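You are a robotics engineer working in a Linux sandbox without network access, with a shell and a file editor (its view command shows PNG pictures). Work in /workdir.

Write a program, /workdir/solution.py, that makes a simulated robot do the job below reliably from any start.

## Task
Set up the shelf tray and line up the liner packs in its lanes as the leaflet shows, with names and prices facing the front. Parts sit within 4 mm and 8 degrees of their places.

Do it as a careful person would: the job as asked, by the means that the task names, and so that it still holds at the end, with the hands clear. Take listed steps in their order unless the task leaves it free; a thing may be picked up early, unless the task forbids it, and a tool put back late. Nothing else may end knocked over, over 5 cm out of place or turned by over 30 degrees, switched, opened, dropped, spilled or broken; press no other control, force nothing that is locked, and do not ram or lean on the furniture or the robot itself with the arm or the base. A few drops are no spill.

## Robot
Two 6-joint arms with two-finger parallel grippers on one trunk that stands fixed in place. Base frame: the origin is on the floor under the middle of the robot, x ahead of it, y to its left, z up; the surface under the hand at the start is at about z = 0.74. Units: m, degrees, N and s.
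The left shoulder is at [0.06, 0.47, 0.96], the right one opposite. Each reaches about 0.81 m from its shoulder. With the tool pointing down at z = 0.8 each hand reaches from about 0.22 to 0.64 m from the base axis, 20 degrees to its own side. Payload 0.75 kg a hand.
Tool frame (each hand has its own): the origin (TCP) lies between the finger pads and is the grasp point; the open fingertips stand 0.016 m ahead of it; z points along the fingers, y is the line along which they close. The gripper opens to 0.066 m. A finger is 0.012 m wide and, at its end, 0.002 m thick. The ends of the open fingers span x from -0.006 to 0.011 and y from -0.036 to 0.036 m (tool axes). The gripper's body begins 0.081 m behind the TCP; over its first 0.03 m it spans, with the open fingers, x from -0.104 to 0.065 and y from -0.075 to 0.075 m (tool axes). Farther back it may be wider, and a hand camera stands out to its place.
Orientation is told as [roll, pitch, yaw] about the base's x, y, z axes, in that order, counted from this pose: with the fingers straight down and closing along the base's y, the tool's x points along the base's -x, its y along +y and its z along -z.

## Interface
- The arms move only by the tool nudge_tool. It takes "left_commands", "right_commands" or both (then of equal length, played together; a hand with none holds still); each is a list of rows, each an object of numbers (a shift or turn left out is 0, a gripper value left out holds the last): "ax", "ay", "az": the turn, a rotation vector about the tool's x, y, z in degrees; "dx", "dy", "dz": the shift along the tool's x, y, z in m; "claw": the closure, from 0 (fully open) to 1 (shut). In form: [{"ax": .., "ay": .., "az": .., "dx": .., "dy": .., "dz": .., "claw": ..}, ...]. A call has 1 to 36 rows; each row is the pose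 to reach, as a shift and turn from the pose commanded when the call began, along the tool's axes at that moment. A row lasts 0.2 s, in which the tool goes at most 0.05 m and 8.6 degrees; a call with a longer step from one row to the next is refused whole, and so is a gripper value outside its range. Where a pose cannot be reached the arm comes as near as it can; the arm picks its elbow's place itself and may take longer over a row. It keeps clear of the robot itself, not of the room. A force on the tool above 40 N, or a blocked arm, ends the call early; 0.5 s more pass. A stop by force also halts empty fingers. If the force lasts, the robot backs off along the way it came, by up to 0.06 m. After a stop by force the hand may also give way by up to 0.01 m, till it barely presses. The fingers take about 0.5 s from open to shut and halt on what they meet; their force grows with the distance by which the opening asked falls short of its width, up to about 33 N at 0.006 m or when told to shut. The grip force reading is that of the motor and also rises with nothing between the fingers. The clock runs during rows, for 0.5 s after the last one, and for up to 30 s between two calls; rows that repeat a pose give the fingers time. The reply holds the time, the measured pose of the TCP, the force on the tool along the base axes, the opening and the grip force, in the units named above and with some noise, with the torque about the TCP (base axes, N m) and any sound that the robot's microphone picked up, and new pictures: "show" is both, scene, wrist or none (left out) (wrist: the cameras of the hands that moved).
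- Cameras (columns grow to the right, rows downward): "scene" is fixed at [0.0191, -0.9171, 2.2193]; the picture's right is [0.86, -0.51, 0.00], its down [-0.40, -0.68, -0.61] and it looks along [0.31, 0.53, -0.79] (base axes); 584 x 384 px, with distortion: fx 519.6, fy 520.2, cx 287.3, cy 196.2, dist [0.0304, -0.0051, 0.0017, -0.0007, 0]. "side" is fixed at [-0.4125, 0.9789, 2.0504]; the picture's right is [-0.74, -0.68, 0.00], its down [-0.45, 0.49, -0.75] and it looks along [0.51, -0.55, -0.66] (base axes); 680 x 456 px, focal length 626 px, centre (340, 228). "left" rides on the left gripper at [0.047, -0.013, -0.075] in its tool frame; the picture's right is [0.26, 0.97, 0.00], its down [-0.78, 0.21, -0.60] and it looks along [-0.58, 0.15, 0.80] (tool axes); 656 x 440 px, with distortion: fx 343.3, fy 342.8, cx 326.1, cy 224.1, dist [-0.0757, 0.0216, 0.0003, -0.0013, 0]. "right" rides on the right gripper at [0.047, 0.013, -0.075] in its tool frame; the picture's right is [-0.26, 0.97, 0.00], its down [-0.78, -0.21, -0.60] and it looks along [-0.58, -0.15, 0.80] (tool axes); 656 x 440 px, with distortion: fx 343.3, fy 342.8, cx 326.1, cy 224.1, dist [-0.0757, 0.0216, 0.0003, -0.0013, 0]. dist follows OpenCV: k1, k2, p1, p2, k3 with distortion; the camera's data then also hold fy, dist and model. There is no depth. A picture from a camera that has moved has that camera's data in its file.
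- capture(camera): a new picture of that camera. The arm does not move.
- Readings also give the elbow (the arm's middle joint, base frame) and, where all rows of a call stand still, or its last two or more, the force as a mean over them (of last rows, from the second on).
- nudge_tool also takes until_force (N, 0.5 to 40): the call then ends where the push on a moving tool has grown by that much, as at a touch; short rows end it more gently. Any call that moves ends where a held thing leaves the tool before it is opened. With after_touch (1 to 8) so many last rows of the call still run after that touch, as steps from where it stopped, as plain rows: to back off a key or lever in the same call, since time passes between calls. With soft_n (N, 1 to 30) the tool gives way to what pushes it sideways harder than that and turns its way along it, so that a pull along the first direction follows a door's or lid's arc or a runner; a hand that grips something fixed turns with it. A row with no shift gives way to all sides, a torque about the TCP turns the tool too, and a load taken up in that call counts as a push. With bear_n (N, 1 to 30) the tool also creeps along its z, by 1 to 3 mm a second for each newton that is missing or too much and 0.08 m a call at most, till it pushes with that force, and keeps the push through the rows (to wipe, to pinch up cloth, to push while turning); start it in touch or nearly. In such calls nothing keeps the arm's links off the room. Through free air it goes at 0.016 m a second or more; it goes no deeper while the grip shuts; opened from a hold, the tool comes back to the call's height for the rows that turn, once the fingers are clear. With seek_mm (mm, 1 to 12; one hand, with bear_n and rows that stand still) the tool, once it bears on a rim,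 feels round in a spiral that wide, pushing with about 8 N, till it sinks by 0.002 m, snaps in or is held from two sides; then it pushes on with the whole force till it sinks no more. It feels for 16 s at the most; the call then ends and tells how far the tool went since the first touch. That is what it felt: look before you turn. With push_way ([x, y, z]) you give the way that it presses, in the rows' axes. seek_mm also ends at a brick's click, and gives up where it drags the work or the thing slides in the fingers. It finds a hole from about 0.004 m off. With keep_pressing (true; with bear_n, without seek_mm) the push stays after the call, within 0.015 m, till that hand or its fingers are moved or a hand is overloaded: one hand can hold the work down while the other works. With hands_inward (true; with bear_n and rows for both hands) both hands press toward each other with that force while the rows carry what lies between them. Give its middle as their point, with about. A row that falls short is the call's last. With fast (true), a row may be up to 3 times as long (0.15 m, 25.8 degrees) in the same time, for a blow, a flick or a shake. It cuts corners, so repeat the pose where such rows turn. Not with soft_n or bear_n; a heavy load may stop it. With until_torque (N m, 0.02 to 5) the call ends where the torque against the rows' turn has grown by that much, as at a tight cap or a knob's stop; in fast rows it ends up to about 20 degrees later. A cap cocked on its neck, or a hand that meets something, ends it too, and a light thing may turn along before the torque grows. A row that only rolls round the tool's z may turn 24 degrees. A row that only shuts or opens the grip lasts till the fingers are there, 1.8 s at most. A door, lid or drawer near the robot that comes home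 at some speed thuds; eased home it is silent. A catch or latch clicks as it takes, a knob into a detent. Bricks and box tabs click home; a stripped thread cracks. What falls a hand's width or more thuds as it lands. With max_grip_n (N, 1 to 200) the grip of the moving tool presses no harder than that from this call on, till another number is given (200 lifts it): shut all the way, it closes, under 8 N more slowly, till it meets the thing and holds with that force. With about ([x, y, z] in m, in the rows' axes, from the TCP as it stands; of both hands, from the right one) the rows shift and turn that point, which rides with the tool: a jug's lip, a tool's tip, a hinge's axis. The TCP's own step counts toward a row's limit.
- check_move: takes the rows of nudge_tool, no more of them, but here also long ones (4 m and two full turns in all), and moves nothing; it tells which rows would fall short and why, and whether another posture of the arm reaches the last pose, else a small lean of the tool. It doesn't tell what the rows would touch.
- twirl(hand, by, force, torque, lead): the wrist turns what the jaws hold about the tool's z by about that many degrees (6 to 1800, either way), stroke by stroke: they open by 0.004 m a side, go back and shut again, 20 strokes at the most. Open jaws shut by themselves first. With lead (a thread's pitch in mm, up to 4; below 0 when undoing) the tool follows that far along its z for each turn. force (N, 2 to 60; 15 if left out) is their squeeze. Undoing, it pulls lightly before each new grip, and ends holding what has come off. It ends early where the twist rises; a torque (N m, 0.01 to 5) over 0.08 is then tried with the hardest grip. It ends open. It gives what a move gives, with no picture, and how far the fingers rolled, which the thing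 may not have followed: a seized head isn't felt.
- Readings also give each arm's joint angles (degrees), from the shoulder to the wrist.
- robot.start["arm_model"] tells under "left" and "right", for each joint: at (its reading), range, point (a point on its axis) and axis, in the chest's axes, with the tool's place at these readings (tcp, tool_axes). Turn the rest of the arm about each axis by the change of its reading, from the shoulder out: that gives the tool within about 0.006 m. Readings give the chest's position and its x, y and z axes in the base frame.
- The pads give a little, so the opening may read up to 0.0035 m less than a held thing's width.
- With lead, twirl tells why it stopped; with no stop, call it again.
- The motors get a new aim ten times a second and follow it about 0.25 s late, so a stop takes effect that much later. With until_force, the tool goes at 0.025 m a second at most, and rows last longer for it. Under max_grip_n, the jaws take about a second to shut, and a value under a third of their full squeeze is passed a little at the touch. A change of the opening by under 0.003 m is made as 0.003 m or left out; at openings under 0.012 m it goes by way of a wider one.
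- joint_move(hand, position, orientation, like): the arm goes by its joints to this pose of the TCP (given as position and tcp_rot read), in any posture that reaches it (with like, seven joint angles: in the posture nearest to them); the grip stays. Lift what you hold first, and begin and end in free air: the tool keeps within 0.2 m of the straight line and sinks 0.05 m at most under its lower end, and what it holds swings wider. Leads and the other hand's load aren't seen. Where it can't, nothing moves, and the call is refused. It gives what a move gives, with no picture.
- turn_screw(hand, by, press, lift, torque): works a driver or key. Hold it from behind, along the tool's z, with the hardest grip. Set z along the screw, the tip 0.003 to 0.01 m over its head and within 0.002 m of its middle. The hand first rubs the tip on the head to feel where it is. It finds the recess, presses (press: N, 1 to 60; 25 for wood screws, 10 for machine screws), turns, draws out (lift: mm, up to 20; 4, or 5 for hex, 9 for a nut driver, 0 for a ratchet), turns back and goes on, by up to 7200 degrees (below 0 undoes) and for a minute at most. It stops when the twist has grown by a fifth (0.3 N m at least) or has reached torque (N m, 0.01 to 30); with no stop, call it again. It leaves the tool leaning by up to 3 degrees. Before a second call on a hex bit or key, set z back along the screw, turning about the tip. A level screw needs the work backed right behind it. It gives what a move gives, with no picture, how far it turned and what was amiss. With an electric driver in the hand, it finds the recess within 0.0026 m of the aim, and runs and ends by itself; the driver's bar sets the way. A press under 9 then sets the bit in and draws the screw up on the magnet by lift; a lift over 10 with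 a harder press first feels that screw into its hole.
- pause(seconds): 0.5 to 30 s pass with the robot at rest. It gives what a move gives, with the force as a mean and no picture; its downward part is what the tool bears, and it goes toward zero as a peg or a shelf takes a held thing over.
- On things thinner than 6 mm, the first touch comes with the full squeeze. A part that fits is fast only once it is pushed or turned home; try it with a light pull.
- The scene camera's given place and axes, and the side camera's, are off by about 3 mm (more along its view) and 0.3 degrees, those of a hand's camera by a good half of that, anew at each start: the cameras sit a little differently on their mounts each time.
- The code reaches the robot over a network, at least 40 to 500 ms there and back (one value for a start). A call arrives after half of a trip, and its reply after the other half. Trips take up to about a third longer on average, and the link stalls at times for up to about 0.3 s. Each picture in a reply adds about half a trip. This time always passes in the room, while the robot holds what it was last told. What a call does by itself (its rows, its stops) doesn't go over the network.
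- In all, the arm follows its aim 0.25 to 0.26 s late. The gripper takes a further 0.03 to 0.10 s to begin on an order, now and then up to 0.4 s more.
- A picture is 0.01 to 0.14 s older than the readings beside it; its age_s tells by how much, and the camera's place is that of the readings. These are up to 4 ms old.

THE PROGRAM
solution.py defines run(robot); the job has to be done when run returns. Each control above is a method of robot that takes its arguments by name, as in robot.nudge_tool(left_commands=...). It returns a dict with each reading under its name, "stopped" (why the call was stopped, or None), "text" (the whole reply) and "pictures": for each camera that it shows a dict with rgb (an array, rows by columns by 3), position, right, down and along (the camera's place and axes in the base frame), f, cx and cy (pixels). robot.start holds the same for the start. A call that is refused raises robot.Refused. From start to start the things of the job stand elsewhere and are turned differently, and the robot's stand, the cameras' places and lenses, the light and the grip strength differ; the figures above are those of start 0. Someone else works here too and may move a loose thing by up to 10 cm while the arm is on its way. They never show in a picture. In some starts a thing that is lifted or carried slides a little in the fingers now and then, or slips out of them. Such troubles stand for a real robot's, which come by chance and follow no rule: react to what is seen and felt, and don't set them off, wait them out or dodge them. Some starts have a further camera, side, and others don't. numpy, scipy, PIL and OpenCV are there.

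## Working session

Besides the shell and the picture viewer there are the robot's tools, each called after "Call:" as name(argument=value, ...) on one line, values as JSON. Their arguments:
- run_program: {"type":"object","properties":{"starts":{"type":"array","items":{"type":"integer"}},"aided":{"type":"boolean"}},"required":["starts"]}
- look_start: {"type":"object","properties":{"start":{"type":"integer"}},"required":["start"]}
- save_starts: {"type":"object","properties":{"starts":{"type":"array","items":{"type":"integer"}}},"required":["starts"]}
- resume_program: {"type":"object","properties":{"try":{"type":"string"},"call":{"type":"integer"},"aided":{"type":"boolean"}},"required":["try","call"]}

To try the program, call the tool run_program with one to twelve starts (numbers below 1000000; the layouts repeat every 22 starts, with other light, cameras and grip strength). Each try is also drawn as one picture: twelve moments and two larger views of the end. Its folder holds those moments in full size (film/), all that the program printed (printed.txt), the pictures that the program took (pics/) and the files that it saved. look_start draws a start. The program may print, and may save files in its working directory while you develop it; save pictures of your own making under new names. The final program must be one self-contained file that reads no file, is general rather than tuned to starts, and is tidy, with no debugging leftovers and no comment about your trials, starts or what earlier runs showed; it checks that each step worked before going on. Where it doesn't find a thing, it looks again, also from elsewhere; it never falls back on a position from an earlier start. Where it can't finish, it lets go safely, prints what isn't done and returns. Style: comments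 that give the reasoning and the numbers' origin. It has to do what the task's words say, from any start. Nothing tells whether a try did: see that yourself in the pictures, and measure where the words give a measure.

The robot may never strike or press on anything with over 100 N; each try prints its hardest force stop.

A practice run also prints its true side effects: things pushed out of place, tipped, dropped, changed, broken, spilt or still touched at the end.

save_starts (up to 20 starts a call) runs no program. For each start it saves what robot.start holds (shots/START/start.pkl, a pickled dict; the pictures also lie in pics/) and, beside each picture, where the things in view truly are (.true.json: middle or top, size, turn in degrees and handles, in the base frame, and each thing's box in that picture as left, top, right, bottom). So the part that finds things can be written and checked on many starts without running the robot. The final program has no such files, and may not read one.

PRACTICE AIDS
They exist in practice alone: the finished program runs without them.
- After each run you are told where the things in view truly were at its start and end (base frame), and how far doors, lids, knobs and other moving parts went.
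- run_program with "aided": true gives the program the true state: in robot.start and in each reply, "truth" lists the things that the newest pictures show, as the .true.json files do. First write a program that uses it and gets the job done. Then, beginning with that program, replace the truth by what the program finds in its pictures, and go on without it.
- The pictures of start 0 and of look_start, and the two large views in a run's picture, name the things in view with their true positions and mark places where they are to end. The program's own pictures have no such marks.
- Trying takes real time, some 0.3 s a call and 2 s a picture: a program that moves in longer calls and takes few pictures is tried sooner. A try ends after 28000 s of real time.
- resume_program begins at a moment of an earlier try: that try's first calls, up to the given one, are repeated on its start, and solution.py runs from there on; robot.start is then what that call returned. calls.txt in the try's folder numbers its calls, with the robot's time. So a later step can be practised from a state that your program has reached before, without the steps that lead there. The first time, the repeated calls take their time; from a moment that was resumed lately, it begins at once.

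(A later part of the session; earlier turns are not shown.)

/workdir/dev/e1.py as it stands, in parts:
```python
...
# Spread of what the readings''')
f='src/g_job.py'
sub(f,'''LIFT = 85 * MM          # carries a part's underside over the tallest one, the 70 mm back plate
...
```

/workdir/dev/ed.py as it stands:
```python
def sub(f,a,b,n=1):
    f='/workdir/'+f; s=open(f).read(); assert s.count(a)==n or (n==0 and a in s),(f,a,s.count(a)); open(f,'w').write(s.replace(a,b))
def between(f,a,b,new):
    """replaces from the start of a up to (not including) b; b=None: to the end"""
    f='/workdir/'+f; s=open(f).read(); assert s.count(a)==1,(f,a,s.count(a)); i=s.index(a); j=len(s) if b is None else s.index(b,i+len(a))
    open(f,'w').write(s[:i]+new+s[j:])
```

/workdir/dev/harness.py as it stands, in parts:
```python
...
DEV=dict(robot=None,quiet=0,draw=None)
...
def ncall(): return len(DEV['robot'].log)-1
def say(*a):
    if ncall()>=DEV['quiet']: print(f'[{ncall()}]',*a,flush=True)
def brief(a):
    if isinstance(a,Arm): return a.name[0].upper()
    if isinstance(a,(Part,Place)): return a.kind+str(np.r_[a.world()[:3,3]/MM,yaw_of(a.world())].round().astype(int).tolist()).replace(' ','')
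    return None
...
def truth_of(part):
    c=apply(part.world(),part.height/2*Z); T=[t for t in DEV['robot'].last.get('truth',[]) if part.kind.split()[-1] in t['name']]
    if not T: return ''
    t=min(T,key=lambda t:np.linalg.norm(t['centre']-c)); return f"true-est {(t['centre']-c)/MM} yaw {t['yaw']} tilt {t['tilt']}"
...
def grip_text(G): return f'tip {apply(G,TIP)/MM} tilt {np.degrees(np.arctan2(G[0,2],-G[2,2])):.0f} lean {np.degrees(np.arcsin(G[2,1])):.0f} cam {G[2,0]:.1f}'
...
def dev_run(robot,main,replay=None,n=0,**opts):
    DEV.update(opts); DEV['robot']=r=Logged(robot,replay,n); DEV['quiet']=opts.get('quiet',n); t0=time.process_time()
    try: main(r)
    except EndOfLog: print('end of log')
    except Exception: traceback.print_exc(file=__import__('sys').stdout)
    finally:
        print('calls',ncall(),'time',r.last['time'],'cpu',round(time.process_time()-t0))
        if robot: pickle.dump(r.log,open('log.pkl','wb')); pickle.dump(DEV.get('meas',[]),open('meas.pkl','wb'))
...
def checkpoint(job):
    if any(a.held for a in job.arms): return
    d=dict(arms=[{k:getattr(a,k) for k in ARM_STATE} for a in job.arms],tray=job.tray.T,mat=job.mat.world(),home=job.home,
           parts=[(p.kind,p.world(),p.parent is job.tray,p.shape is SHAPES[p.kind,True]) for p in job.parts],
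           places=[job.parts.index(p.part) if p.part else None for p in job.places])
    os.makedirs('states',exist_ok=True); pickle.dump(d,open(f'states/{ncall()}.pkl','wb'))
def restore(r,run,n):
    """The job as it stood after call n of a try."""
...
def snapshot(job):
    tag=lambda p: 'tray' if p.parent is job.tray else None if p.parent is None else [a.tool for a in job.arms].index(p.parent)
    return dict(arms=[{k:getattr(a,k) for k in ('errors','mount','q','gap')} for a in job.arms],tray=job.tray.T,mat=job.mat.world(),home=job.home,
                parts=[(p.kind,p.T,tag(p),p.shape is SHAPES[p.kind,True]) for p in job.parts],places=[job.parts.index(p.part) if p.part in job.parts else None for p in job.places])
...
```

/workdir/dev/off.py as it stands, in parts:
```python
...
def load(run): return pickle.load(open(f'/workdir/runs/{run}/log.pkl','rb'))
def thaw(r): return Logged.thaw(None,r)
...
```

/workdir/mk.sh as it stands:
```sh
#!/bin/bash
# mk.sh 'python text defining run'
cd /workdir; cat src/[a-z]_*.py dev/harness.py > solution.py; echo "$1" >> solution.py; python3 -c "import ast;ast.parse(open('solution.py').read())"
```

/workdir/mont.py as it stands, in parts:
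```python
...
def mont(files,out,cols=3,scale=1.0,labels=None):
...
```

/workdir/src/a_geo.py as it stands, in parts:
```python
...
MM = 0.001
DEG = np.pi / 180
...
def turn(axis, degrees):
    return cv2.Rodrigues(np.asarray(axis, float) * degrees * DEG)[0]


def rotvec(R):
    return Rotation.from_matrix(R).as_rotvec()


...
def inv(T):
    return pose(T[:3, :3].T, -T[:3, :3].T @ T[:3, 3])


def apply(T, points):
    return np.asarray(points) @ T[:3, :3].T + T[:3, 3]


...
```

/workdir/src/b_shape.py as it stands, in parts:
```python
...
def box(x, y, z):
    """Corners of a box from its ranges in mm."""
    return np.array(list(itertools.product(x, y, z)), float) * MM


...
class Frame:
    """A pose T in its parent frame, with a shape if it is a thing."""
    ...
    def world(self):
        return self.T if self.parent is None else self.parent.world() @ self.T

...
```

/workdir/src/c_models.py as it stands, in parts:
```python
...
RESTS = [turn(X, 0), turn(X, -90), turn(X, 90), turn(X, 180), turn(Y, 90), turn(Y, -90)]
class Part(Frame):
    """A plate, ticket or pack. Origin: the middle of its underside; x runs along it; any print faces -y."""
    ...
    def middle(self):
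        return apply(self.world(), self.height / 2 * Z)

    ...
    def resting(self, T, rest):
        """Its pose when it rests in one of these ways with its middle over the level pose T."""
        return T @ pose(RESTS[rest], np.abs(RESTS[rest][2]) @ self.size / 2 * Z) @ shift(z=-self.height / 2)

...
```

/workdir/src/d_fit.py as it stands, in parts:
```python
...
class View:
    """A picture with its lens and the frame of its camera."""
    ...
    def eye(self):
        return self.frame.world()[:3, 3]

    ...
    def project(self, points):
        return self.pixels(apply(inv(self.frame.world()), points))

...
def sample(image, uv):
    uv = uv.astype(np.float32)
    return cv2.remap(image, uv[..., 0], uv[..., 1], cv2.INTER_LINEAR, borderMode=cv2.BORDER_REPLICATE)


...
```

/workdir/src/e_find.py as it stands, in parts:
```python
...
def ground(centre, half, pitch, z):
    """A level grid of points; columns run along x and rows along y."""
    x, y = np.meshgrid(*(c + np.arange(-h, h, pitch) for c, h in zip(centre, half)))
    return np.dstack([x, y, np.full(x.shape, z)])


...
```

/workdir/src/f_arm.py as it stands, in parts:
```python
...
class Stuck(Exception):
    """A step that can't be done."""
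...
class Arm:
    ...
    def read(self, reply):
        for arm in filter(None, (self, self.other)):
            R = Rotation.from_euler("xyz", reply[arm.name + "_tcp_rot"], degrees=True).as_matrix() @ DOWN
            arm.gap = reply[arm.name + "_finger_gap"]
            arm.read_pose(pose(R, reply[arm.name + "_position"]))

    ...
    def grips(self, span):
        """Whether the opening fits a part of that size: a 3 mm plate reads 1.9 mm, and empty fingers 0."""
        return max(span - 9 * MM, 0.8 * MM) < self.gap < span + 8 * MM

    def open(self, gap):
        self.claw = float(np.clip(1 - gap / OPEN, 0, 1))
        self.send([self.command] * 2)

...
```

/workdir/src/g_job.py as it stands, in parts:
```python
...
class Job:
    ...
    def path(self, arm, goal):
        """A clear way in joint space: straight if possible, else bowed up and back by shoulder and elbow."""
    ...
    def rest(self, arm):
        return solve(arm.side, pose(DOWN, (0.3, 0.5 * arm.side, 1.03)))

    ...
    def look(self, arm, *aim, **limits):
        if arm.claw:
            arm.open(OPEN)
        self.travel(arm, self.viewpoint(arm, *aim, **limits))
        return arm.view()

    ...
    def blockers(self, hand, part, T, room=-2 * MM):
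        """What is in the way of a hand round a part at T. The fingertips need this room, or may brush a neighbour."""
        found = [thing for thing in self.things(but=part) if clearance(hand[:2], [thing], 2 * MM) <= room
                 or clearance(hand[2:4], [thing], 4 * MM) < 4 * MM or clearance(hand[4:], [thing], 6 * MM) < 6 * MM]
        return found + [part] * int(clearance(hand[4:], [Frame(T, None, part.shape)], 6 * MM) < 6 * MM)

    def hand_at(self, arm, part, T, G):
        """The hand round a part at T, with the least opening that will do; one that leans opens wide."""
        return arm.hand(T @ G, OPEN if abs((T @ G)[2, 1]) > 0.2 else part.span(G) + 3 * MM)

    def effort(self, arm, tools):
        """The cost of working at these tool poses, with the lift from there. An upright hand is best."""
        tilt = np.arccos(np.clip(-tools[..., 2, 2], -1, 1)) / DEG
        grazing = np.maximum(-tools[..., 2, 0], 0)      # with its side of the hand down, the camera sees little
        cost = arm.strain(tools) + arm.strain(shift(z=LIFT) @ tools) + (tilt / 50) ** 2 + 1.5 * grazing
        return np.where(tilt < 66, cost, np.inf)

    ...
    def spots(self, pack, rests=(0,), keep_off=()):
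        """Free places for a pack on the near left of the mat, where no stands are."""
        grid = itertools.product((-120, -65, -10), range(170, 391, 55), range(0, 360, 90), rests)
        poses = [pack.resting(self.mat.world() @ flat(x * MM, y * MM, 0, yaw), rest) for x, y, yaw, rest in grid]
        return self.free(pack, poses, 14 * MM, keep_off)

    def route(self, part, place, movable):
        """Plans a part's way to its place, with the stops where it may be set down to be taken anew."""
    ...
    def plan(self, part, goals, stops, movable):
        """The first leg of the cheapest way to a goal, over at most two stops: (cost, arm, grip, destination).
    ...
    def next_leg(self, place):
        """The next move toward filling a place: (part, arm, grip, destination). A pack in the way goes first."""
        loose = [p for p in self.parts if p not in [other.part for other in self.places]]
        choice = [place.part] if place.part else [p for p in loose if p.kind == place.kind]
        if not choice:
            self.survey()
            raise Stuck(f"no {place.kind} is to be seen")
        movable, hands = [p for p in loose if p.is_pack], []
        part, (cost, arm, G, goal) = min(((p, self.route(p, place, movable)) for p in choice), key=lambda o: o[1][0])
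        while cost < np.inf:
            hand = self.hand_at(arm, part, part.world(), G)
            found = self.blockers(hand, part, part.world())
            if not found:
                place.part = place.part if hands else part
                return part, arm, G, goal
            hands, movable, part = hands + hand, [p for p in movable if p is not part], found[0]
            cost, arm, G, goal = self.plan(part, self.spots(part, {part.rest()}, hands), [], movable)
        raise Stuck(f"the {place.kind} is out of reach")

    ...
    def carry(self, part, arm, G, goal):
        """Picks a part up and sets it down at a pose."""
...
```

```bash
cd /workdir; MOVE=1 V=2 python3 dev/plan3.py 131 | cut -c1-250; FALL=1 V=1 python3 dev/plan3.py $(seq 200 229) | cut -c1-260
```

```text
    0.0 back plate[588,-364,748,0]r0 R t24>24 l-0 q46 |
    0.1 divider[588,-210,748,0]r0 R t24>24 l-0 q48 |
    0.0 divider[588,-260,748,0]r0 R t0>0 l0 q59 |
    0.0 divider[588,-310,748,0]r0 R t0>0 l0 q53 |
    0.5 plain pack[553,220,748,-90]r0 L t23>23 l-14 q47 |
    0.2 plain pack[448,220,748,-93]r0 L t24>24 l-0 q56 |
    0.2 plain pack[672,338,748,36]r0 L t30>30 l-0 q55 |
    0.6 rose pack[678,226,748,-104]r0 L t28>28 l-24 q48 | STUCK the plain pack is out of reach plain pack[658,115,748,-86]
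131 y0 -0.05 FAIL legs 8 q3 46 cpu 2 trouble rose pack[678,226,748,-104] rest 0
    0.6 plain pack[588,321,774,-96]r2 L t35>55 l-0 q73 | plain pack[402,330,784,0]r4 L t30>60 l0 q73 | plain pack[487,440,748,-90]r0 L t0>0 l0 q82 |
200 y0 0.05 ok legs 20 q3 44 cpu 3 trouble plain pack[588,321,774,-96] rest 2
    0.6 plain pack[671,393,807,130]r3 L t35>55 l0 q68 | plain pack[432,310,784,90]r5 L t35>55 l0 q82 | plain pack[432,335,748,90]r0 L t0>0 l0 q70 |
201 y0 0.0 ok legs 19 q3 42 cpu 3 trouble plain pack[671,393,807,130] rest 3
    1.2 plain pack[527,271,774,119]r2 L t35>55 l-0 q96 | plain pack[462,280,784,0]r5 L t35>55 l0 q114 | plain pack[432,335,748,90]r0 L t12>12 l-0 q53 |
202 y0 0.0 ok legs 21 q3 44 cpu 4 trouble plain pack[527,271,774,119] rest 2
203 y0 0.0 ok legs 21 q3 43 cpu 2 trouble plain pack[655,377,784,-68] rest 5
    0.8 rose pack[501,233,774,-74]r2 L t50>40 l0 q113 | rose pack[432,191,784,90]r4 L t55>35 l0 q66 | rose pack[432,220,748,90]r0 L t0>0 l0 q54 |
204 y0 0.05 ok legs 20 q3 48 cpu 3 trouble rose pack[501,233,774,-74] rest 2
205 y0 0.05 ok legs 21 q3 46 cpu 3 trouble rose pack[536,422,784,-81] rest 5
206 y0 0.05 ok legs 20 q3 41 cpu 3 trouble rose pack[548,436,784,-82] rest 5
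    0.5 plain pack[524,359,774,-107]r1 L t35>55 l-0 q70 | plain pack[402,385,784,180]r5 L t30>60 l0 q77 | plain pack[432,440,748,90]r0 L t0>0 l0 q82 |
207 y0 0.05 ok legs 20 q3 46 cpu 3 trouble plain pack[524,359,774,-107] rest 1
    0.9 rose pack[677,267,784,-81]r5 L t25>25 l-0 q53 | rose pack[432,250,784,90]r5 L t35>55 l0 q65 | rose pack[432,385,748,90]r0 L t0>0 l0 q54 |
208 y0 0.05 ok legs 20 q3 42 cpu 3 trouble rose pack[677,267,784,-81] rest 5
    0.8 rose pack[426,235,774,-99]r1 L t35>55 l-0 q96 | rose pack[462,220,784,180]r4 L t40>50 l-0 q111 | rose pack[432,220,748,-90]r0 L t12>12 l-0 q70 |
209 y0 0.05 ok legs 21 q3 43 cpu 3 trouble rose pack[426,235,774,-99] rest 1
    0.3 plain pack[658,444,784,-59]r4 L t20>20 l0 q53 | plain pack[432,300,784,90]r4 L t55>35 l0 q90 | plain pack[432,330,748,90]r0 L t0>0 l0 q82 |
210 y0 0.05 ok legs 20 q3 44 cpu 2 trouble plain pack[658,444,784,-59] rest 4
    0.6 plain pack[468,199,774,-86]r2 L t50>40 l0 q114 | plain pack[432,201,784,90]r4 L t55>35 l0 q70 | plain pack[432,230,748,90]r0 L t12>12 l-0 q58 |
    0.3 rose pack[658,220,748,-96]r0 L t23>23 l-14 q43 | plain pack[658,115,748,-86]r0 L t44>44 l-11 q48 | plain pack[487,340,748,-90]r0 L t0>0 l0 q51 |
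211 y0 -0.05 ok legs 21 q3 43 cpu 3 trouble plain pack[468,199,774,-86] rest 2
    0.5 plain pack[537,319,807,-84]r3 L t35>55 l-0 q88 | plain pack[432,360,784,-90]r4 L t35>55 l-0 q89 | plain pack[432,385,748,-90]r0 L t0>0 l0 q81 |
212 y0 0.05 ok legs 20 q3 42 cpu 3 trouble plain pack[537,319,807,-84] rest 3
    0.5 plain pack[464,312,807,-83]r3 L t35>55 l-0 q110 | plain pack[432,414,784,-90]r4 L t35>55 l-0 q100 | plain pack[432,385,748,-90]r0 L t0>0 l0 q83 |
213 y0 0.05 ok legs 21 q3 42 cpu 3 trouble plain pack[464,312,807,-83] rest 3
    0.6 plain pack[517,287,774,-95]r1 L t35>55 l-0 q47 | plain pack[402,330,784,180]r5 L t30>60 l0 q73 | plain pack[487,440,748,90]r0 L t0>0 l0 q82 |
214 y0 0.05 ok legs 21 q3 43 cpu 3 trouble plain pack[517,287,774,-95] rest 1
215 y0 0.05 ok legs 20 q3 46 cpu 3 trouble rose pack[413,225,784,-87] rest 5
216 y0 0.05 ok legs 19 q3 41 cpu 2 trouble rose pack[683,279,784,-76] rest 5
217 y0 0.05 ok legs 20 q3 46 cpu 3 trouble rose pack[464,204,784,-94] rest 5
    1.0 rose pack[561,369,784,-90]r5 L t35>55 l0 q74 | rose pack[432,390,748,90]r0 L t12>12 l-0 q51 | rose pack[358,-44,753,-90]r0 R t30>30 l0 q51 |
218 y0 0.0 ok legs 20 q3 47 cpu 3 trouble rose pack[561,369,784,-90] rest 5
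    0.7 plain pack[522,285,807,-78]r3 L t35>55 l-0 q93 | plain pack[432,365,784,-90]r4 L t35>55 l-0 q88 | plain pack[432,335,748,-90]r0 L t0>0 l0 q53 |
219 y0 0.0 ok legs 21 q3 42 cpu 3 trouble plain pack[522,285,807,-78] rest 3
220 y0 0.05 ok legs 19 q3 43 cpu 2 trouble rose pack[525,217,784,-95] rest 5
    0.7 plain pack[664,389,784,150]r5 L t25>25 l0 q59 | plain pack[432,310,784,90]r5 L t35>55 l0 q82 | plain pack[432,335,748,90]r0 L t0>0 l0 q57 |
221 y0 0.0 ok legs 20 q3 42 cpu 3 trouble plain pack[664,389,784,150] rest 5
    0.8 rose pack[402,280,774,90]r2 L t35>55 l-0 q110 | rose pack[462,170,784,0]r5 L t35>55 l0 q107 | rose pack[432,335,748,90]r0 L t18>18 l-0 q63 |
222 y0 0.0 ok legs 21 q3 44 cpu 4 trouble rose pack[557,367,774,143] rest 2
    0.6 plain pack[648,360,784,-95]r5 L t10>10 l0 q52 | plain pack[432,250,784,-90]r5 L t35>55 l0 q113 | plain pack[432,335,748,90]r0 L t0>0 l0 q57 |
223 y0 0.0 ok legs 22 q3 43 cpu 2 trouble plain pack[648,360,784,-95] rest 5
    0.9 rose pack[548,431,774,-36]r1 L t45>45 l-0 q110 | rose pack[462,220,784,180]r4 L t40>50 l-0 q112 | rose pack[432,220,748,-90]r0 L t0>0 l0 q54 |
224 y0 0.05 ok legs 20 q3 48 cpu 3 trouble rose pack[548,431,774,-36] rest 1
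    1.0 rose pack[548,255,807,-110]r3 L t35>55 l-0 q61 | rose pack[432,300,784,90]r4 L t55>35 l0 q107 | rose pack[432,220,748,-90]r0 L t0>0 l0 q52 |
225 y0 0.05 ok legs 22 q3 46 cpu 4 trouble rose pack[548,255,807,-110] rest 3
    0.5 STUCK the rose pack is out of reach rose pack[674,356,807,-115]
226 y0 0.05 FAIL legs 14 q3 41 cpu 3 trouble rose pack[674,356,807,-115] rest 3
    0.3 STUCK the plain pack is out of reach plain pack[658,404,774,-73]
227 y0 0.05 FAIL legs 9 q3 48 cpu 1 trouble plain pack[658,404,774,-73] rest 1
    1.1 rose pack[444,215,807,-100]r3 L t35>55 l-0 q80 | rose pack[432,300,784,90]r4 L t55>35 l0 q107 | rose pack[432,220,748,-90]r0 L t0>0 l0 q54 |
228 y0 0.05 ok legs 20 q3 42 cpu 4 trouble rose pack[444,215,807,-100] rest 3
229 y0 0.05 ok legs 20 q3 43 cpu 3 trouble rose pack[589,356,784,-85] rest 5
```

```bash
cd /workdir; cat > /tmp/d.py <<'E'
import sys,os
os.environ.update(MOVE='1',V='0'); sys.argv=['x','131']
exec(open('/workdir/dev/plan3.py').read())
print([brief(p) for p in job.parts if p.is_pack and p.parent is None])
p=[p for p in job.parts if p.kind=='plain pack' and p.parent is None][0]
mov=[q for q in job.parts if q.is_pack and q.parent is None]
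c,arm,G,goal=job.route(p,pl,mov);print(c,grip_text(G) if arm else '')
G,cost=grips(p);e=job.effort(job.arms[0],p.world()@G)
for k in np.nonzero(e<np.inf)[0]:
    print(grip_text(G[k]),round(e[k],1),[brief(b) or 'base' for b in job.blockers(job.hand_at(job.arms[0],p,p.world(),G[k]),p,p.world())], sum(job.effort(job.arms[0],T@G[k])<np.inf for T in job.spots(p)))
print(job.arms[0].errors[:9])
E
python3 /tmp/d.py | cut -c1-200
```

```text
    0.6 rose pack[678,226,748,-104]r0 L t28>28 l-24 q48 | STUCK the plain pack is out of reach plain pack[658,115,748,-86]
131 y0 -0.05 FAIL legs 8 q3 46 cpu 2 trouble rose pack[678,226,748,-104] rest 0
['plain pack[658,115,748,-86]', 'rose pack[432,285,748,0]', 'rose pack[553,325,748,-92]', 'rose pack[553,115,748,-91]', 'rose pack[448,115,748,-96]']
22.59234474322473 tip [ 0.   0.  28.2] tilt 24 lean 23 cam -0.4
tip [ 0.   0.  32.4] tilt 60 lean 7 cam -0.9 4.2 [] 2
tip [ 0.   0.  32.4] tilt 60 lean -7 cam 0.9 3.1 ['base'] 2
tip [ 0.   0.  28.2] tilt 60 lean 12 cam -0.9 3.4 ['base', 'rose pack[553,325,748,-92]', 'rose pack[553,115,748,-91]'] 1
tip [ 0.   0.  28.2] tilt 60 lean -12 cam 0.9 2.2 ['base', 'rose pack[553,115,748,-91]'] 1
tip [ 0.   0.  32.4] tilt 54 lean 9 cam -0.8 3.2 [] 2
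tip [ 0.   0.  32.4] tilt 54 lean -9 cam 0.8 2.1 ['base'] 2
tip [ 0.   0.  28.2] tilt 54 lean 14 cam -0.8 3.2 ['rose pack[553,115,748,-91]'] 2
tip [ 0.   0.  28.2] tilt 54 lean -14 cam 0.8 1.9 ['base', 'rose pack[553,115,748,-91]'] 2
tip [ 0.   0.  32.4] tilt 48 lean 10 cam -0.7 2.8 [] 2
tip [ 0.   0.  32.4] tilt 48 lean -10 cam 0.7 1.6 ['base'] 2
tip [ 0.   0.  28.2] tilt 48 lean 16 cam -0.7 3.2 ['rose pack[553,115,748,-91]'] 2
tip [ 0.   0.  28.2] tilt 48 lean -16 cam 0.7 2.1 ['base', 'rose pack[553,115,748,-91]'] 2
tip [ 0.   0.  32.4] tilt 42 lean 11 cam -0.7 3.3 [] 2
tip [ 0.   0.  32.4] tilt 42 lean -11 cam 0.7 1.9 [] 2
tip [ 0.   0.  28.2] tilt 42 lean 18 cam -0.7 2.9 ['rose pack[553,115,748,-91]'] 2
tip [ 0.   0.  28.2] tilt 42 lean -18 cam 0.7 2.0 ['base', 'rose pack[553,115,748,-91]'] 2
tip [ 0.   0.  32.4] tilt 36 lean 12 cam -0.6 5.7 ['rose pack[553,115,748,-91]'] 2
tip [ 0.   0.  32.4] tilt 36 lean -12 cam 0.6 3.6 ['rose pack[553,115,748,-91]'] 2
tip [ 0.   0.  28.2] tilt 36 lean 20 cam -0.6 2.2 ['rose pack[553,115,748,-91]'] 2
tip [ 0.   0.  28.2] tilt 36 lean -20 cam 0.6 1.4 ['rose pack[553,115,748,-91]'] 2
tip [ 0.   0.  28.2] tilt 30 lean 21 cam -0.5 1.5 ['rose pack[553,115,748,-91]'] 1
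tip [ 0.   0.  28.2] tilt 30 lean -21 cam 0.5 0.8 ['rose pack[553,115,748,-91]'] 1
tip [ 0.   0.  28.2] tilt 24 lean 23 cam -0.4 2.2 ['rose pack[553,115,748,-91]'] 1
tip [ 0.   0.  28.2] tilt 24 lean -23 cam 0.4 1.0 ['rose pack[553,115,748,-91]'] 2
[ 0.3 -0.1  0.   0.6  1.5 -3.1  0.   0.   0. ]
```

```bash
cd /workdir; cat > /tmp/e2.py <<'E'
import sys; sys.path.insert(0,'/workdir/dev')
from ed import *
G='src/g_job.py'
between(G,'        movable, hands = [p for p in loose','        raise Stuck(f"the {place.kind} is out of reach")','''        movable = [p for p in loose if p.is_pack]
        while True:
            part, (cost, arm, G, goal) = min(((p, self.route(p, place, movable)) for p in choice), key=lambda o: o[1][0])
            if cost == np.inf:
                raise Stuck(f"the {place.kind} is out of reach")
            hand = self.hand_at(arm, part, part.world(), G)
            found = self.blockers(hand, part, part.world())
            if not found:
                place.part = part
                return part, arm, G, goal
            for pack in found:
                cost, arm, G, goal = self.plan(pack, self.spots(pack, {pack.rest()}, hand), [], [])
                if cost < np.inf:
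                    return pack, arm, G, goal
            movable = [p for p in movable if p not in found]
XXXX''')
sub(G,'XXXX        raise Stuck(f"the {place.kind} is out of reach")\n','')
sub(G,'''"""Free places for a pack on the near left of the mat, where no stands are."""
        grid = itertools.product((-120, -65, -10), range(170, 391, 55), range(0, 360, 90), rests)''','''"""Free places for a pack on the left of the mat, where no stands are."""
        grid = itertools.product(range(-120, 61, 45), range(165, 391, 45), range(0, 360, 90), rests)''')
E
python3 /tmp/e2.py; ./mk.sh ''; (FALL=1 V=0 python3 dev/plan3.py $(seq 200 259) > /tmp/p0.txt &  MOVE=1 V=0 python3 dev/plan3.py $(seq 100 199) > /tmp/p1.txt; wait); grep -c ok /tmp/p0.txt /tmp/p1.txt; grep -B1 FAIL /tmp/p0.txt /tmp/p1.txt | cut -c1-220; awk '/ok/{print $6}' /tmp/p1.txt | sort -n | uniq -c | tr '\n' ';'; tail -3 /tmp/p0.txt
```

```text
/tmp/p0.txt:54
/tmp/p1.txt:100
/tmp/p0.txt-    1.0 STUCK the rose pack is out of reach rose pack[674,356,807,-115]
/tmp/p0.txt:226 y0 0.05 FAIL legs 14 q3 41 cpu 4 trouble rose pack[674,356,807,-115] rest 3
/tmp/p0.txt-    0.4 STUCK the plain pack is out of reach plain pack[658,404,774,-73]
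/tmp/p0.txt:227 y0 0.05 FAIL legs 9 q3 48 cpu 2 trouble plain pack[658,404,774,-73] rest 1
--
/tmp/p0.txt-    0.9 STUCK the rose pack is out of reach rose pack[619,299,807,-108]
/tmp/p0.txt:240 y0 0.05 FAIL legs 13 q3 43 cpu 3 trouble rose pack[619,299,807,-108] rest 3
--
/tmp/p0.txt-    0.9 STUCK the rose pack is out of reach rose pack[624,305,774,-86]
/tmp/p0.txt:244 y0 0.05 FAIL legs 13 q3 48 cpu 3 trouble rose pack[624,305,774,-86] rest 1
--
/tmp/p0.txt-    0.4 STUCK the plain pack is out of reach plain pack[647,199,774,-127]
/tmp/p0.txt:250 y0 0.05 FAIL legs 9 q3 52 cpu 1 trouble plain pack[647,199,774,-127] rest 1
--
/tmp/p0.txt-    0.3 STUCK the plain pack is out of reach plain pack[689,444,774,-92]
/tmp/p0.txt:254 y0 0.05 FAIL legs 9 q3 43 cpu 2 trouble plain pack[689,444,774,-92] rest 2
     45 18;     45 19;     10 20;257 y0 0.05 ok legs 20 q3 46 cpu 4 trouble rose pack[432,320,784,-22] rest 4
258 y0 0.0 ok legs 21 q3 47 cpu 7 trouble rose pack[611,387,774,-107] rest 2
259 y0 0.0 ok legs 21 q3 44 cpu 4 trouble plain pack[542,271,807,-129] rest 3
```

```bash
cd /workdir; grep -n "DONE" runs/022_start3/printed.txt | head -6 | cut -c1-80; ls runs/022_start3/states | sort -n | head -12 | tr '\n' ' '; cat > /tmp/m.py <<'E'
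def main(r):
    job=restore(r,"022_start3",NCALL)
    g0=grips; m0_=Job.measure
    def turning(part,shallow=False):
        return g0(Part(part.kind,part.resting(np.eye(4),1))) if DEV.get('turn') else g0(part,shallow)
    globals()['grips']=turning
    Job.measure=lambda s,v,arm,p: True if p.rest() or (p is arm.held and DEV.get('turn')) else m0_(s,v,arm,p)
    L=job.arms[0]; DEV['turn']=1
    for kind in ('plain pack','rose pack'):
        p=min([p for p in job.parts if p.kind==kind],key=lambda p:p.middle()[0])
        for rest in (4,1,5,2,4,3,5,0):
            for tries in range(3):
                c,arm,G,goal=job.plan(p,job.spots(p,{rest}),job.spots(p,{p.rest()}),[])
                if c==np.inf: say('no plan',rest); break
                job.carry(p,arm,G,goal)
                if p.rest()==rest: break
            say('REST',kind,p.rest(),p.middle()/MM,rotvec(p.world()[:3,:3])/DEG)
            eyes=[]
            for way in (-Z,turn(Z,-40)@turn(Y,50)@X):
                v=job.look(L,p.middle()+box((-45,45),(-45,45),(0,20)),0.17,lambda s:25*(1-s@way)); say('  view',truth_of(p))
                DEV.setdefault('shots',[]).append((ncall(),kind,p.rest(),p.world(),v.frame.world(),snapshot(job)))
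            pickle.dump(DEV['shots'],open('shots.pkl','wb')); checkpoint(job)
def run(robot): dev_run(robot,main,replay="022_start3",n=0,more=1)
E
N=$(grep "DONE divider" runs/022_start3/printed.txt | tail -1 | tr -d '[]' | cut -d' ' -f1); echo $N; ./mk.sh "$(sed s/NCALL/$N/ /tmp/m.py)"
```

```text
29:[161] DONE back plate [ 0.  -0.7  0.1  2.4  0.  -0.2]  t 460.9
36:[229] DONE divider [ 0.8  1.2  0.1  1.2 -0.   0.1] TRUE [ 0.  -0.4  0.5] yaw 
40:[254] DONE divider [ 0.4 -1.2  0.   2.6  0.   0.1] TRUE [ 0.  -1.   0.5] yaw 
44:[281] DONE divider [ 0.3 -1.6  0.1 -2.7 -0.   0.1] TRUE [-1.   0.4  0.5] yaw 
50:[320] DONE plain pack [ 0.3 -1.2 -0.5 -0.  -0.2  0.4] TRUE [-0.8 -2.   1. ] y
56:[358] DONE plain pack [ 0.4  0.2 -0.5 -0.1 -0.2  0.1] TRUE [-0.8 -0.8  1. ] y
92.pkl 110.pkl 161.pkl 229.pkl 254.pkl 281.pkl 320.pkl 358.pkl 400.pkl 465.pkl 507.pkl 549.pkl 281
```

Call:
resume_program(try="022_start3", call=281, aided=true)

```text
start 3: the program ran to its end; ended at 1885 s after 478 calls; force stops 0; side effects: none; picture: runs/023_start3/film.png
truly, at the start (base frame, m): lane divider middle [0.588, -0.16, 0.769], turned -90.0 degrees; lane divider middle [0.588, -0.21, 0.769], turned -90.0 degrees; lane divider middle [0.588, -0.26, 0.769], turned -90.0 degrees; tall back plate middle [0.588, -0.314, 0.783], turned 0.0 degrees; low front fence middle [0.588, -0.37, 0.767], turned 0.0 degrees; plain liner pack middle [0.658, 0.375, 0.778], turned -86.0 degrees; plain liner pack middle [0.658, 0.165, 0.778], turned -86.0 degrees; plain liner pack middle [0.553, 0.27, 0.778], turned -90.0 degrees; plain liner pack middle [0.448, 0.27, 0.778], turned -93.0 degrees; price ticket middle [0.418, -0.31, 0.766], turned -90.0 degrees; rose liner pack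 middle [0.658, 0.27, 0.778], turned -96.0 degrees; rose liner pack middle [0.553, 0.375, 0.778], turned -92.0 degrees; rose liner pack middle [0.552, 0.145, 0.778], turned 173.0 degrees; rose liner pack middle [0.448, 0.165, 0.778], turned -96.0 degrees; price ticket middle [0.418, -0.2, 0.766], turned -90.0 degrees; shelf tray middle [0.55, 0.0, 0.757], turned -90.0 degrees
truly, at the end (base frame, m): lane divider middle [0.438, 0.088, 0.775], turned -90.0 degrees; lane divider middle [0.438, -0.001, 0.775], turned -90.0 degrees; lane divider middle [0.437, -0.088, 0.775], turned -90.0 degrees; tall back plate middle [0.569, 0.001, 0.789], turned 90.0 degrees; low front fence middle [0.588, -0.37, 0.767], turned 0.0 degrees; plain liner pack middle [0.658, 0.375, 0.778], turned -86.0 degrees; plain liner pack middle [0.658, 0.165, 0.778], turned -86.0 degrees; plain liner pack middle [0.553, 0.27, 0.778], turned -90.0 degrees; plain liner pack middle [0.437, 0.3, 0.778], turned 88.0 degrees; price ticket middle [0.418, -0.31, 0.766], turned -90.0 degrees; rose liner pack middle [0.658, 0.27, 0.778], turned -96.0 degrees; rose liner pack middle [0.553, 0.375, 0.778], turned -92.0 degrees; rose liner pack middle [0.552, 0.145, 0.778], turned 172.0 degrees; rose liner pack middle [0.435, 0.391, 0.778], turned 88.0 degrees; price ticket middle [0.418, -0.2, 0.766], turned -90.0 degrees; security tag middle [0.248, -0.69, 0.75], turned -110.0 degrees
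m 0.0
[602]   released rose pack[402,394,773,90] true-est [ 4.2 -3.7 -0.5] yaw 93.0 tilt 92
[602] REST rose pack 2 [431.8 393.7 773.5] [69.3 69.3 69.3]
[604]   view true-est [ 4.2 -3.7 -0.5] yaw 93.0 tilt 92
[606]   view true-est [ 4.2 -3.7 -0.5] yaw 93.0 tilt 92
[606] grasp L rose pack[402,394,773,90] tip [-4.6  6.6 29.5] tilt 90 lean -90 cam -0.0
[614]   picked True gap 58.3
[616]  put at [-27.1 390.1  34.8] tip [-4.7  6.8 29.5] tilt 90 lean -90 cam 0.0
[629]   released rose pack[402,394,784,160] true-est [ 1.2 -1.7 -1.5] yaw -17.0 tilt 87
[629] REST rose pack 4 [431.8 393.7 784.5] [ 0. 90. -0.]
[631]   view true-est [ 1.2 -1.7 -1.5] yaw -17.0 tilt 87
[633]   view true-est [ 1.2 -1.7 -1.5] yaw -17.0 tilt 87
[633] grasp L rose pack[402,394,784,160] tip [-8.   0.  29.5] tilt 90 lean 0 cam -1.0
[640]   picked True gap 50.0
[642]  put at [  2.8 194.7  35.3] tip [-8.   0.  29.7] tilt 90 lean -0 cam -1.0
[654]   released rose pack[432,198,784,160] true-est [ 0.2 -1.7 -1.5] yaw -74.0 tilt 84
[654] grasp L rose pack[432,198,784,160] tip [-6.6  0.  24.9] tilt 125 lean 0 cam -0.8
[661]   picked True gap 49.6
[663]  put at [  2.4 390.2  57.3] tip [-6.5 -0.  24.9] tilt 125 lean -0 cam -0.8
[678]   released rose pack[432,394,807,-90] true-est [ 3.2 -2.7 -0.5] yaw -92.0 tilt 180
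[678] REST rose pack 3 [431.8 393.7 777.5] [ 127.3 -127.3   -0. ]
[680]   view true-est [ 3.2 -2.7 -0.5] yaw -92.0 tilt 180
[682]   view true-est [ 3.2 -2.7 -0.5] yaw -92.0 tilt 180
[682] grasp L rose pack[432,394,807,-90] tip [ 4.6  0.  22.9] tilt -145 lean 0 cam 0.6
[689]   picked True gap 50.2
[691]  put at [  2.4 419.7  34.7] tip [ 5.3  0.  23. ] tilt -145 lean 0 cam 0.6
[703]   released rose pack[432,423,784,-20] true-est [ 5.2  2.3 -0.5] yaw 50.0 tilt 86
[703] REST rose pack 5 [431.8 393.7 784.5] [ 69.3 -69.3  69.3]
[705]   view true-est [ 5.2  2.3 -0.5] yaw 50.0 tilt 86
[707]   view true-est [ 5.2  2.3 -0.5] yaw 50.0 tilt 86
[707] grasp L rose pack[432,423,784,-20] tip [ 6.6  0.  34.1] tilt -55 lean 0 cam 0.8
[714]   picked True gap 49.8
[716]  put at [  2.4 390.1  -1.7] tip [ 6.5  0.  33.9] tilt -55 lean -0 cam 0.8
[755]    measure l True rose pack[434,394,748,88]  true-est [ 0.6 -3.4  0.1] yaw 88.0 tilt 0
[755]   released rose pack[434,394,748,88] true-est [ 0.6 -3.4  0.1] yaw 88.0 tilt 0
[755] REST rose pack 0 [434.4 394.4 777.9] [-0.   0.  87.8]
[757]   view true-est [ 0.6 -3.4  0.1] yaw 88.0 tilt 0
[759]   view true-est [ 0.6 -3.4  0.1] yaw 88.0 tilt 0
calls 759 time 1884.2 cpu 15
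```

```bash
cd /workdir; grep "REST\|no plan\|picked False\|!!\|FORGET" runs/023_start3/printed.txt | cut -c1-100; cat > dev/t60.py <<'E'
exec(open('/workdir/dev/off.py').read())
run='023_start3';log=load(run);S=pickle.load(open(f'/workdir/runs/{run}/shots.pkl','rb'));ims=[];L=[]
for n,kind,rest,T,cam,snap in S:
    if len(L)>=0:
        p=thaw(log[n][2])['pictures']['left'];v=View(p,Frame(cam));u=v.project(apply(T,.03*Z)).astype(int)
        im=cv2.copyMakeBorder(p['rgb'],200,200,200,200,0)[u[1]+80:u[1]+320,u[0]+80:u[0]+320,::-1];ims.append((255*(im/255.)**0.8).astype('uint8'));L.append(f'{n} r{rest}')
keep=[i for i in range(len(ims)) if i%16 not in(8,9,12,13,14,15) ]
mont([ims[i] for i in keep],'/workdir/v/a.png',5,1.1,[L[i] for i in keep])
E
python3 dev/t60.py
```

```text
[306] REST plain pack 4 [431.8 258.7 784.5] [-69.3  69.3  69.3]
[332] REST plain pack 1 [476.8 393.7 773.5] [-69.3  69.3 -69.3]
[361] REST plain pack 5 [431.8 258.7 784.5] [127.3  -0.  127.3]
[385] REST plain pack 2 [431.8 303.7 773.5] [69.3 69.3 69.3]
[410] REST plain pack 4 [431.8 258.7 784.5] [ 0. 90. -0.]
[436] REST plain pack 3 [431.8 303.7 777.5] [ 127.3 -127.3   -0. ]
[461] REST plain pack 5 [431.8 258.7 784.5] [ 69.3 -69.3  69.3]
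[496] REST plain pack 0 [435.7 303.3 777.7] [-0.1 -0.  87.9]
[521] REST rose pack 4 [431.8 393.7 784.5] [-69.3  69.3  69.3]
[547] REST rose pack 1 [476.8 393.7 773.5] [-69.3  69.3 -69.3]
[576] REST rose pack 5 [431.8 393.7 784.5] [127.3  -0.  127.3]
[602] REST rose pack 2 [431.8 393.7 773.5] [69.3 69.3 69.3]
[629] REST rose pack 4 [431.8 393.7 784.5] [ 0. 90. -0.]
[678] REST rose pack 3 [431.8 393.7 777.5] [ 127.3 -127.3   -0. ]
[703] REST rose pack 5 [431.8 393.7 784.5] [ 69.3 -69.3  69.3]
[755] REST rose pack 0 [434.4 394.4 777.9] [-0.   0.  87.8]
```

View /workdir/v/a.png

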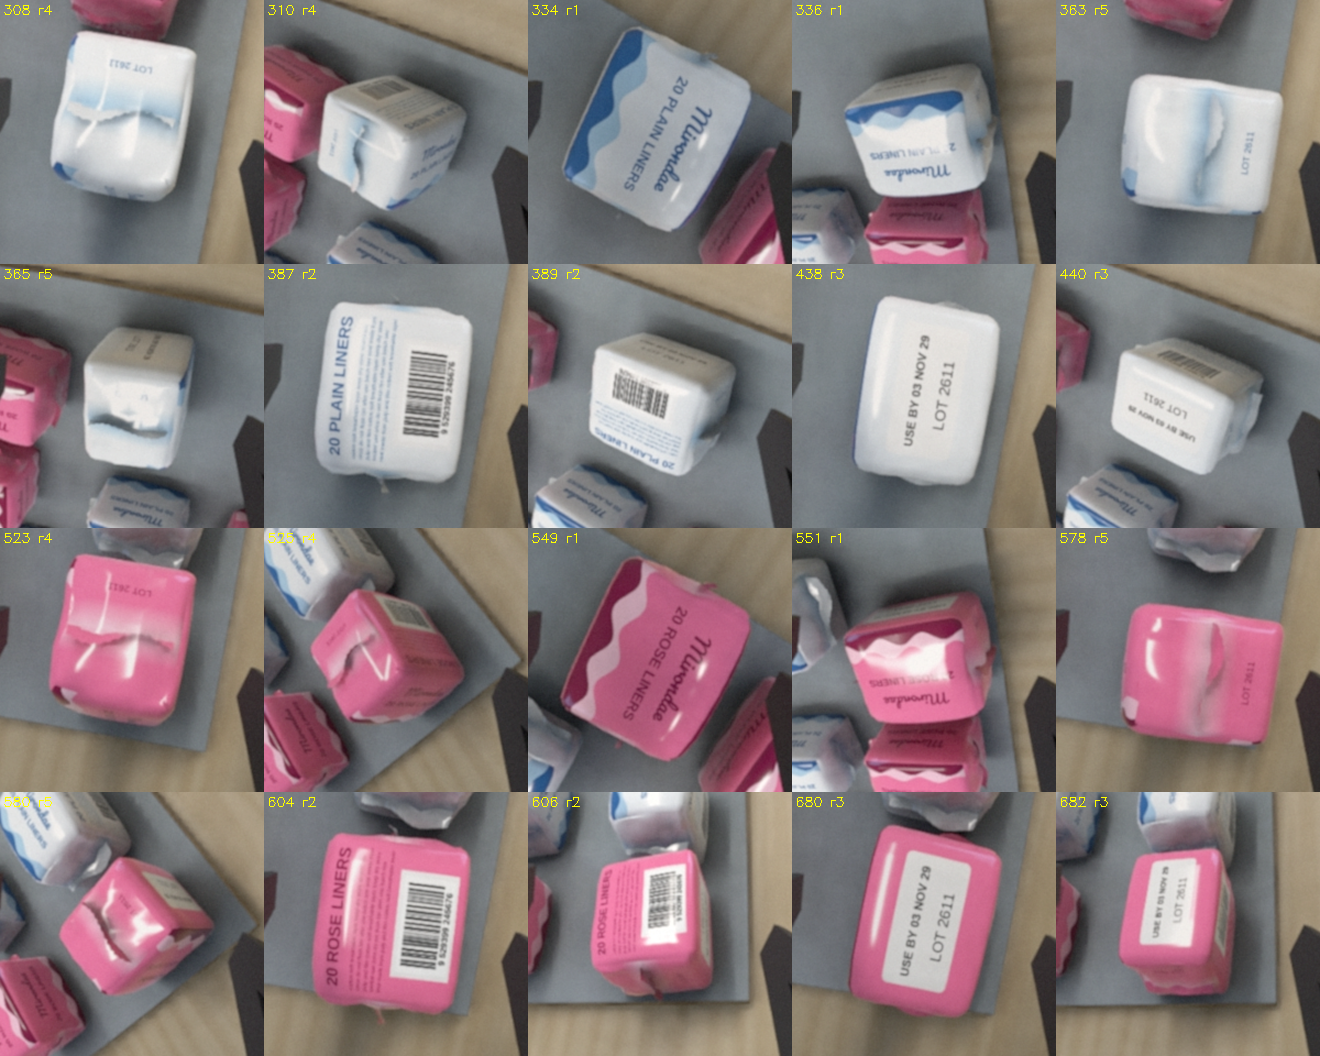

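```bash
cd /workdir; cat > dev/t61.py <<'E'
exec(open('/workdir/dev/off.py').read())
run='023_start3';log=load(run);S=pickle.load(open(f'/workdir/runs/{run}/shots.pkl','rb'));ims=[];L=[]
for i,(n,kind,rest,T,cam,snap) in enumerate(S):
    if i%2 or (i//2)%8 in(4,6): continue
    p=thaw(log[n][2])['pictures']['left'];v=View(p,Frame(cam));P=Part(kind,T)
    F=T@inv(P.resting(np.eye(4),rest));h=np.abs(RESTS[rest][2])@P.size
    g=ground((0,0),(.05,.045),.0005,h)[::-1];im=sample(v.rgb,v.project(apply(F,g)))[...,::-1]
    print(n,rest,im[88:92,98:102,::-1].mean((0,1)).round(),im[5:10,5:10,::-1].mean((0,1)).round(),apply(inv(F),v.eye())/MM)
    im=(255*(im/255.)**0.8).astype('uint8').copy()
    for k in range(0,200,20): im[::4,k]=(0,255,255) if k!=100 else (0,0,255)
    for k in range(10,180,20): im[k,::4]=(0,255,255) if k!=90 else (0,0,255)
    ims.append(im);L.append(f'r{rest}')
mont(ims,'/workdir/v/a.png',4,1.7,L)
E
python3 dev/t61.py
```

```text
308 4 [227. 228. 229.] [159. 141. 112.] [ 19.2   3.  215.6]
334 1 [128. 136. 145.] [115. 102.  81.] [-15.7  -8.5 203.8]
363 5 [176. 195. 208.] [104. 107. 110.] [-12.5 -11.8 215.4]
387 2 [218. 216. 213.] [152. 135. 109.] [ 11.5 -12.2 204.5]
438 3 [220. 217. 213.] [100. 107. 113.] [-11.9  12.9 208.3]
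498 0 [138. 153. 173.] [153. 136. 109.] [ 17.8  -2.8 209. ]
523 4 [237. 227. 225.] [147. 130. 103.] [ 18.3   2.7 215.4]
549 1 [141.  54.  85.] [124. 109.  86.] [-15.7  -8.4 204.1]
578 5 [212. 139. 161.] [101. 105. 110.] [-13.7 -12.8 215.4]
604 2 [214. 213. 211.] [145. 127.  99.] [ 11.  -13.6 204.6]
680 3 [194. 193. 190.] [121. 107.  83.] [-12.5  13.5 208.5]
757 0 [185.  75. 111.] [140. 125. 100.] [ 18.8   3.5 208. ]
```

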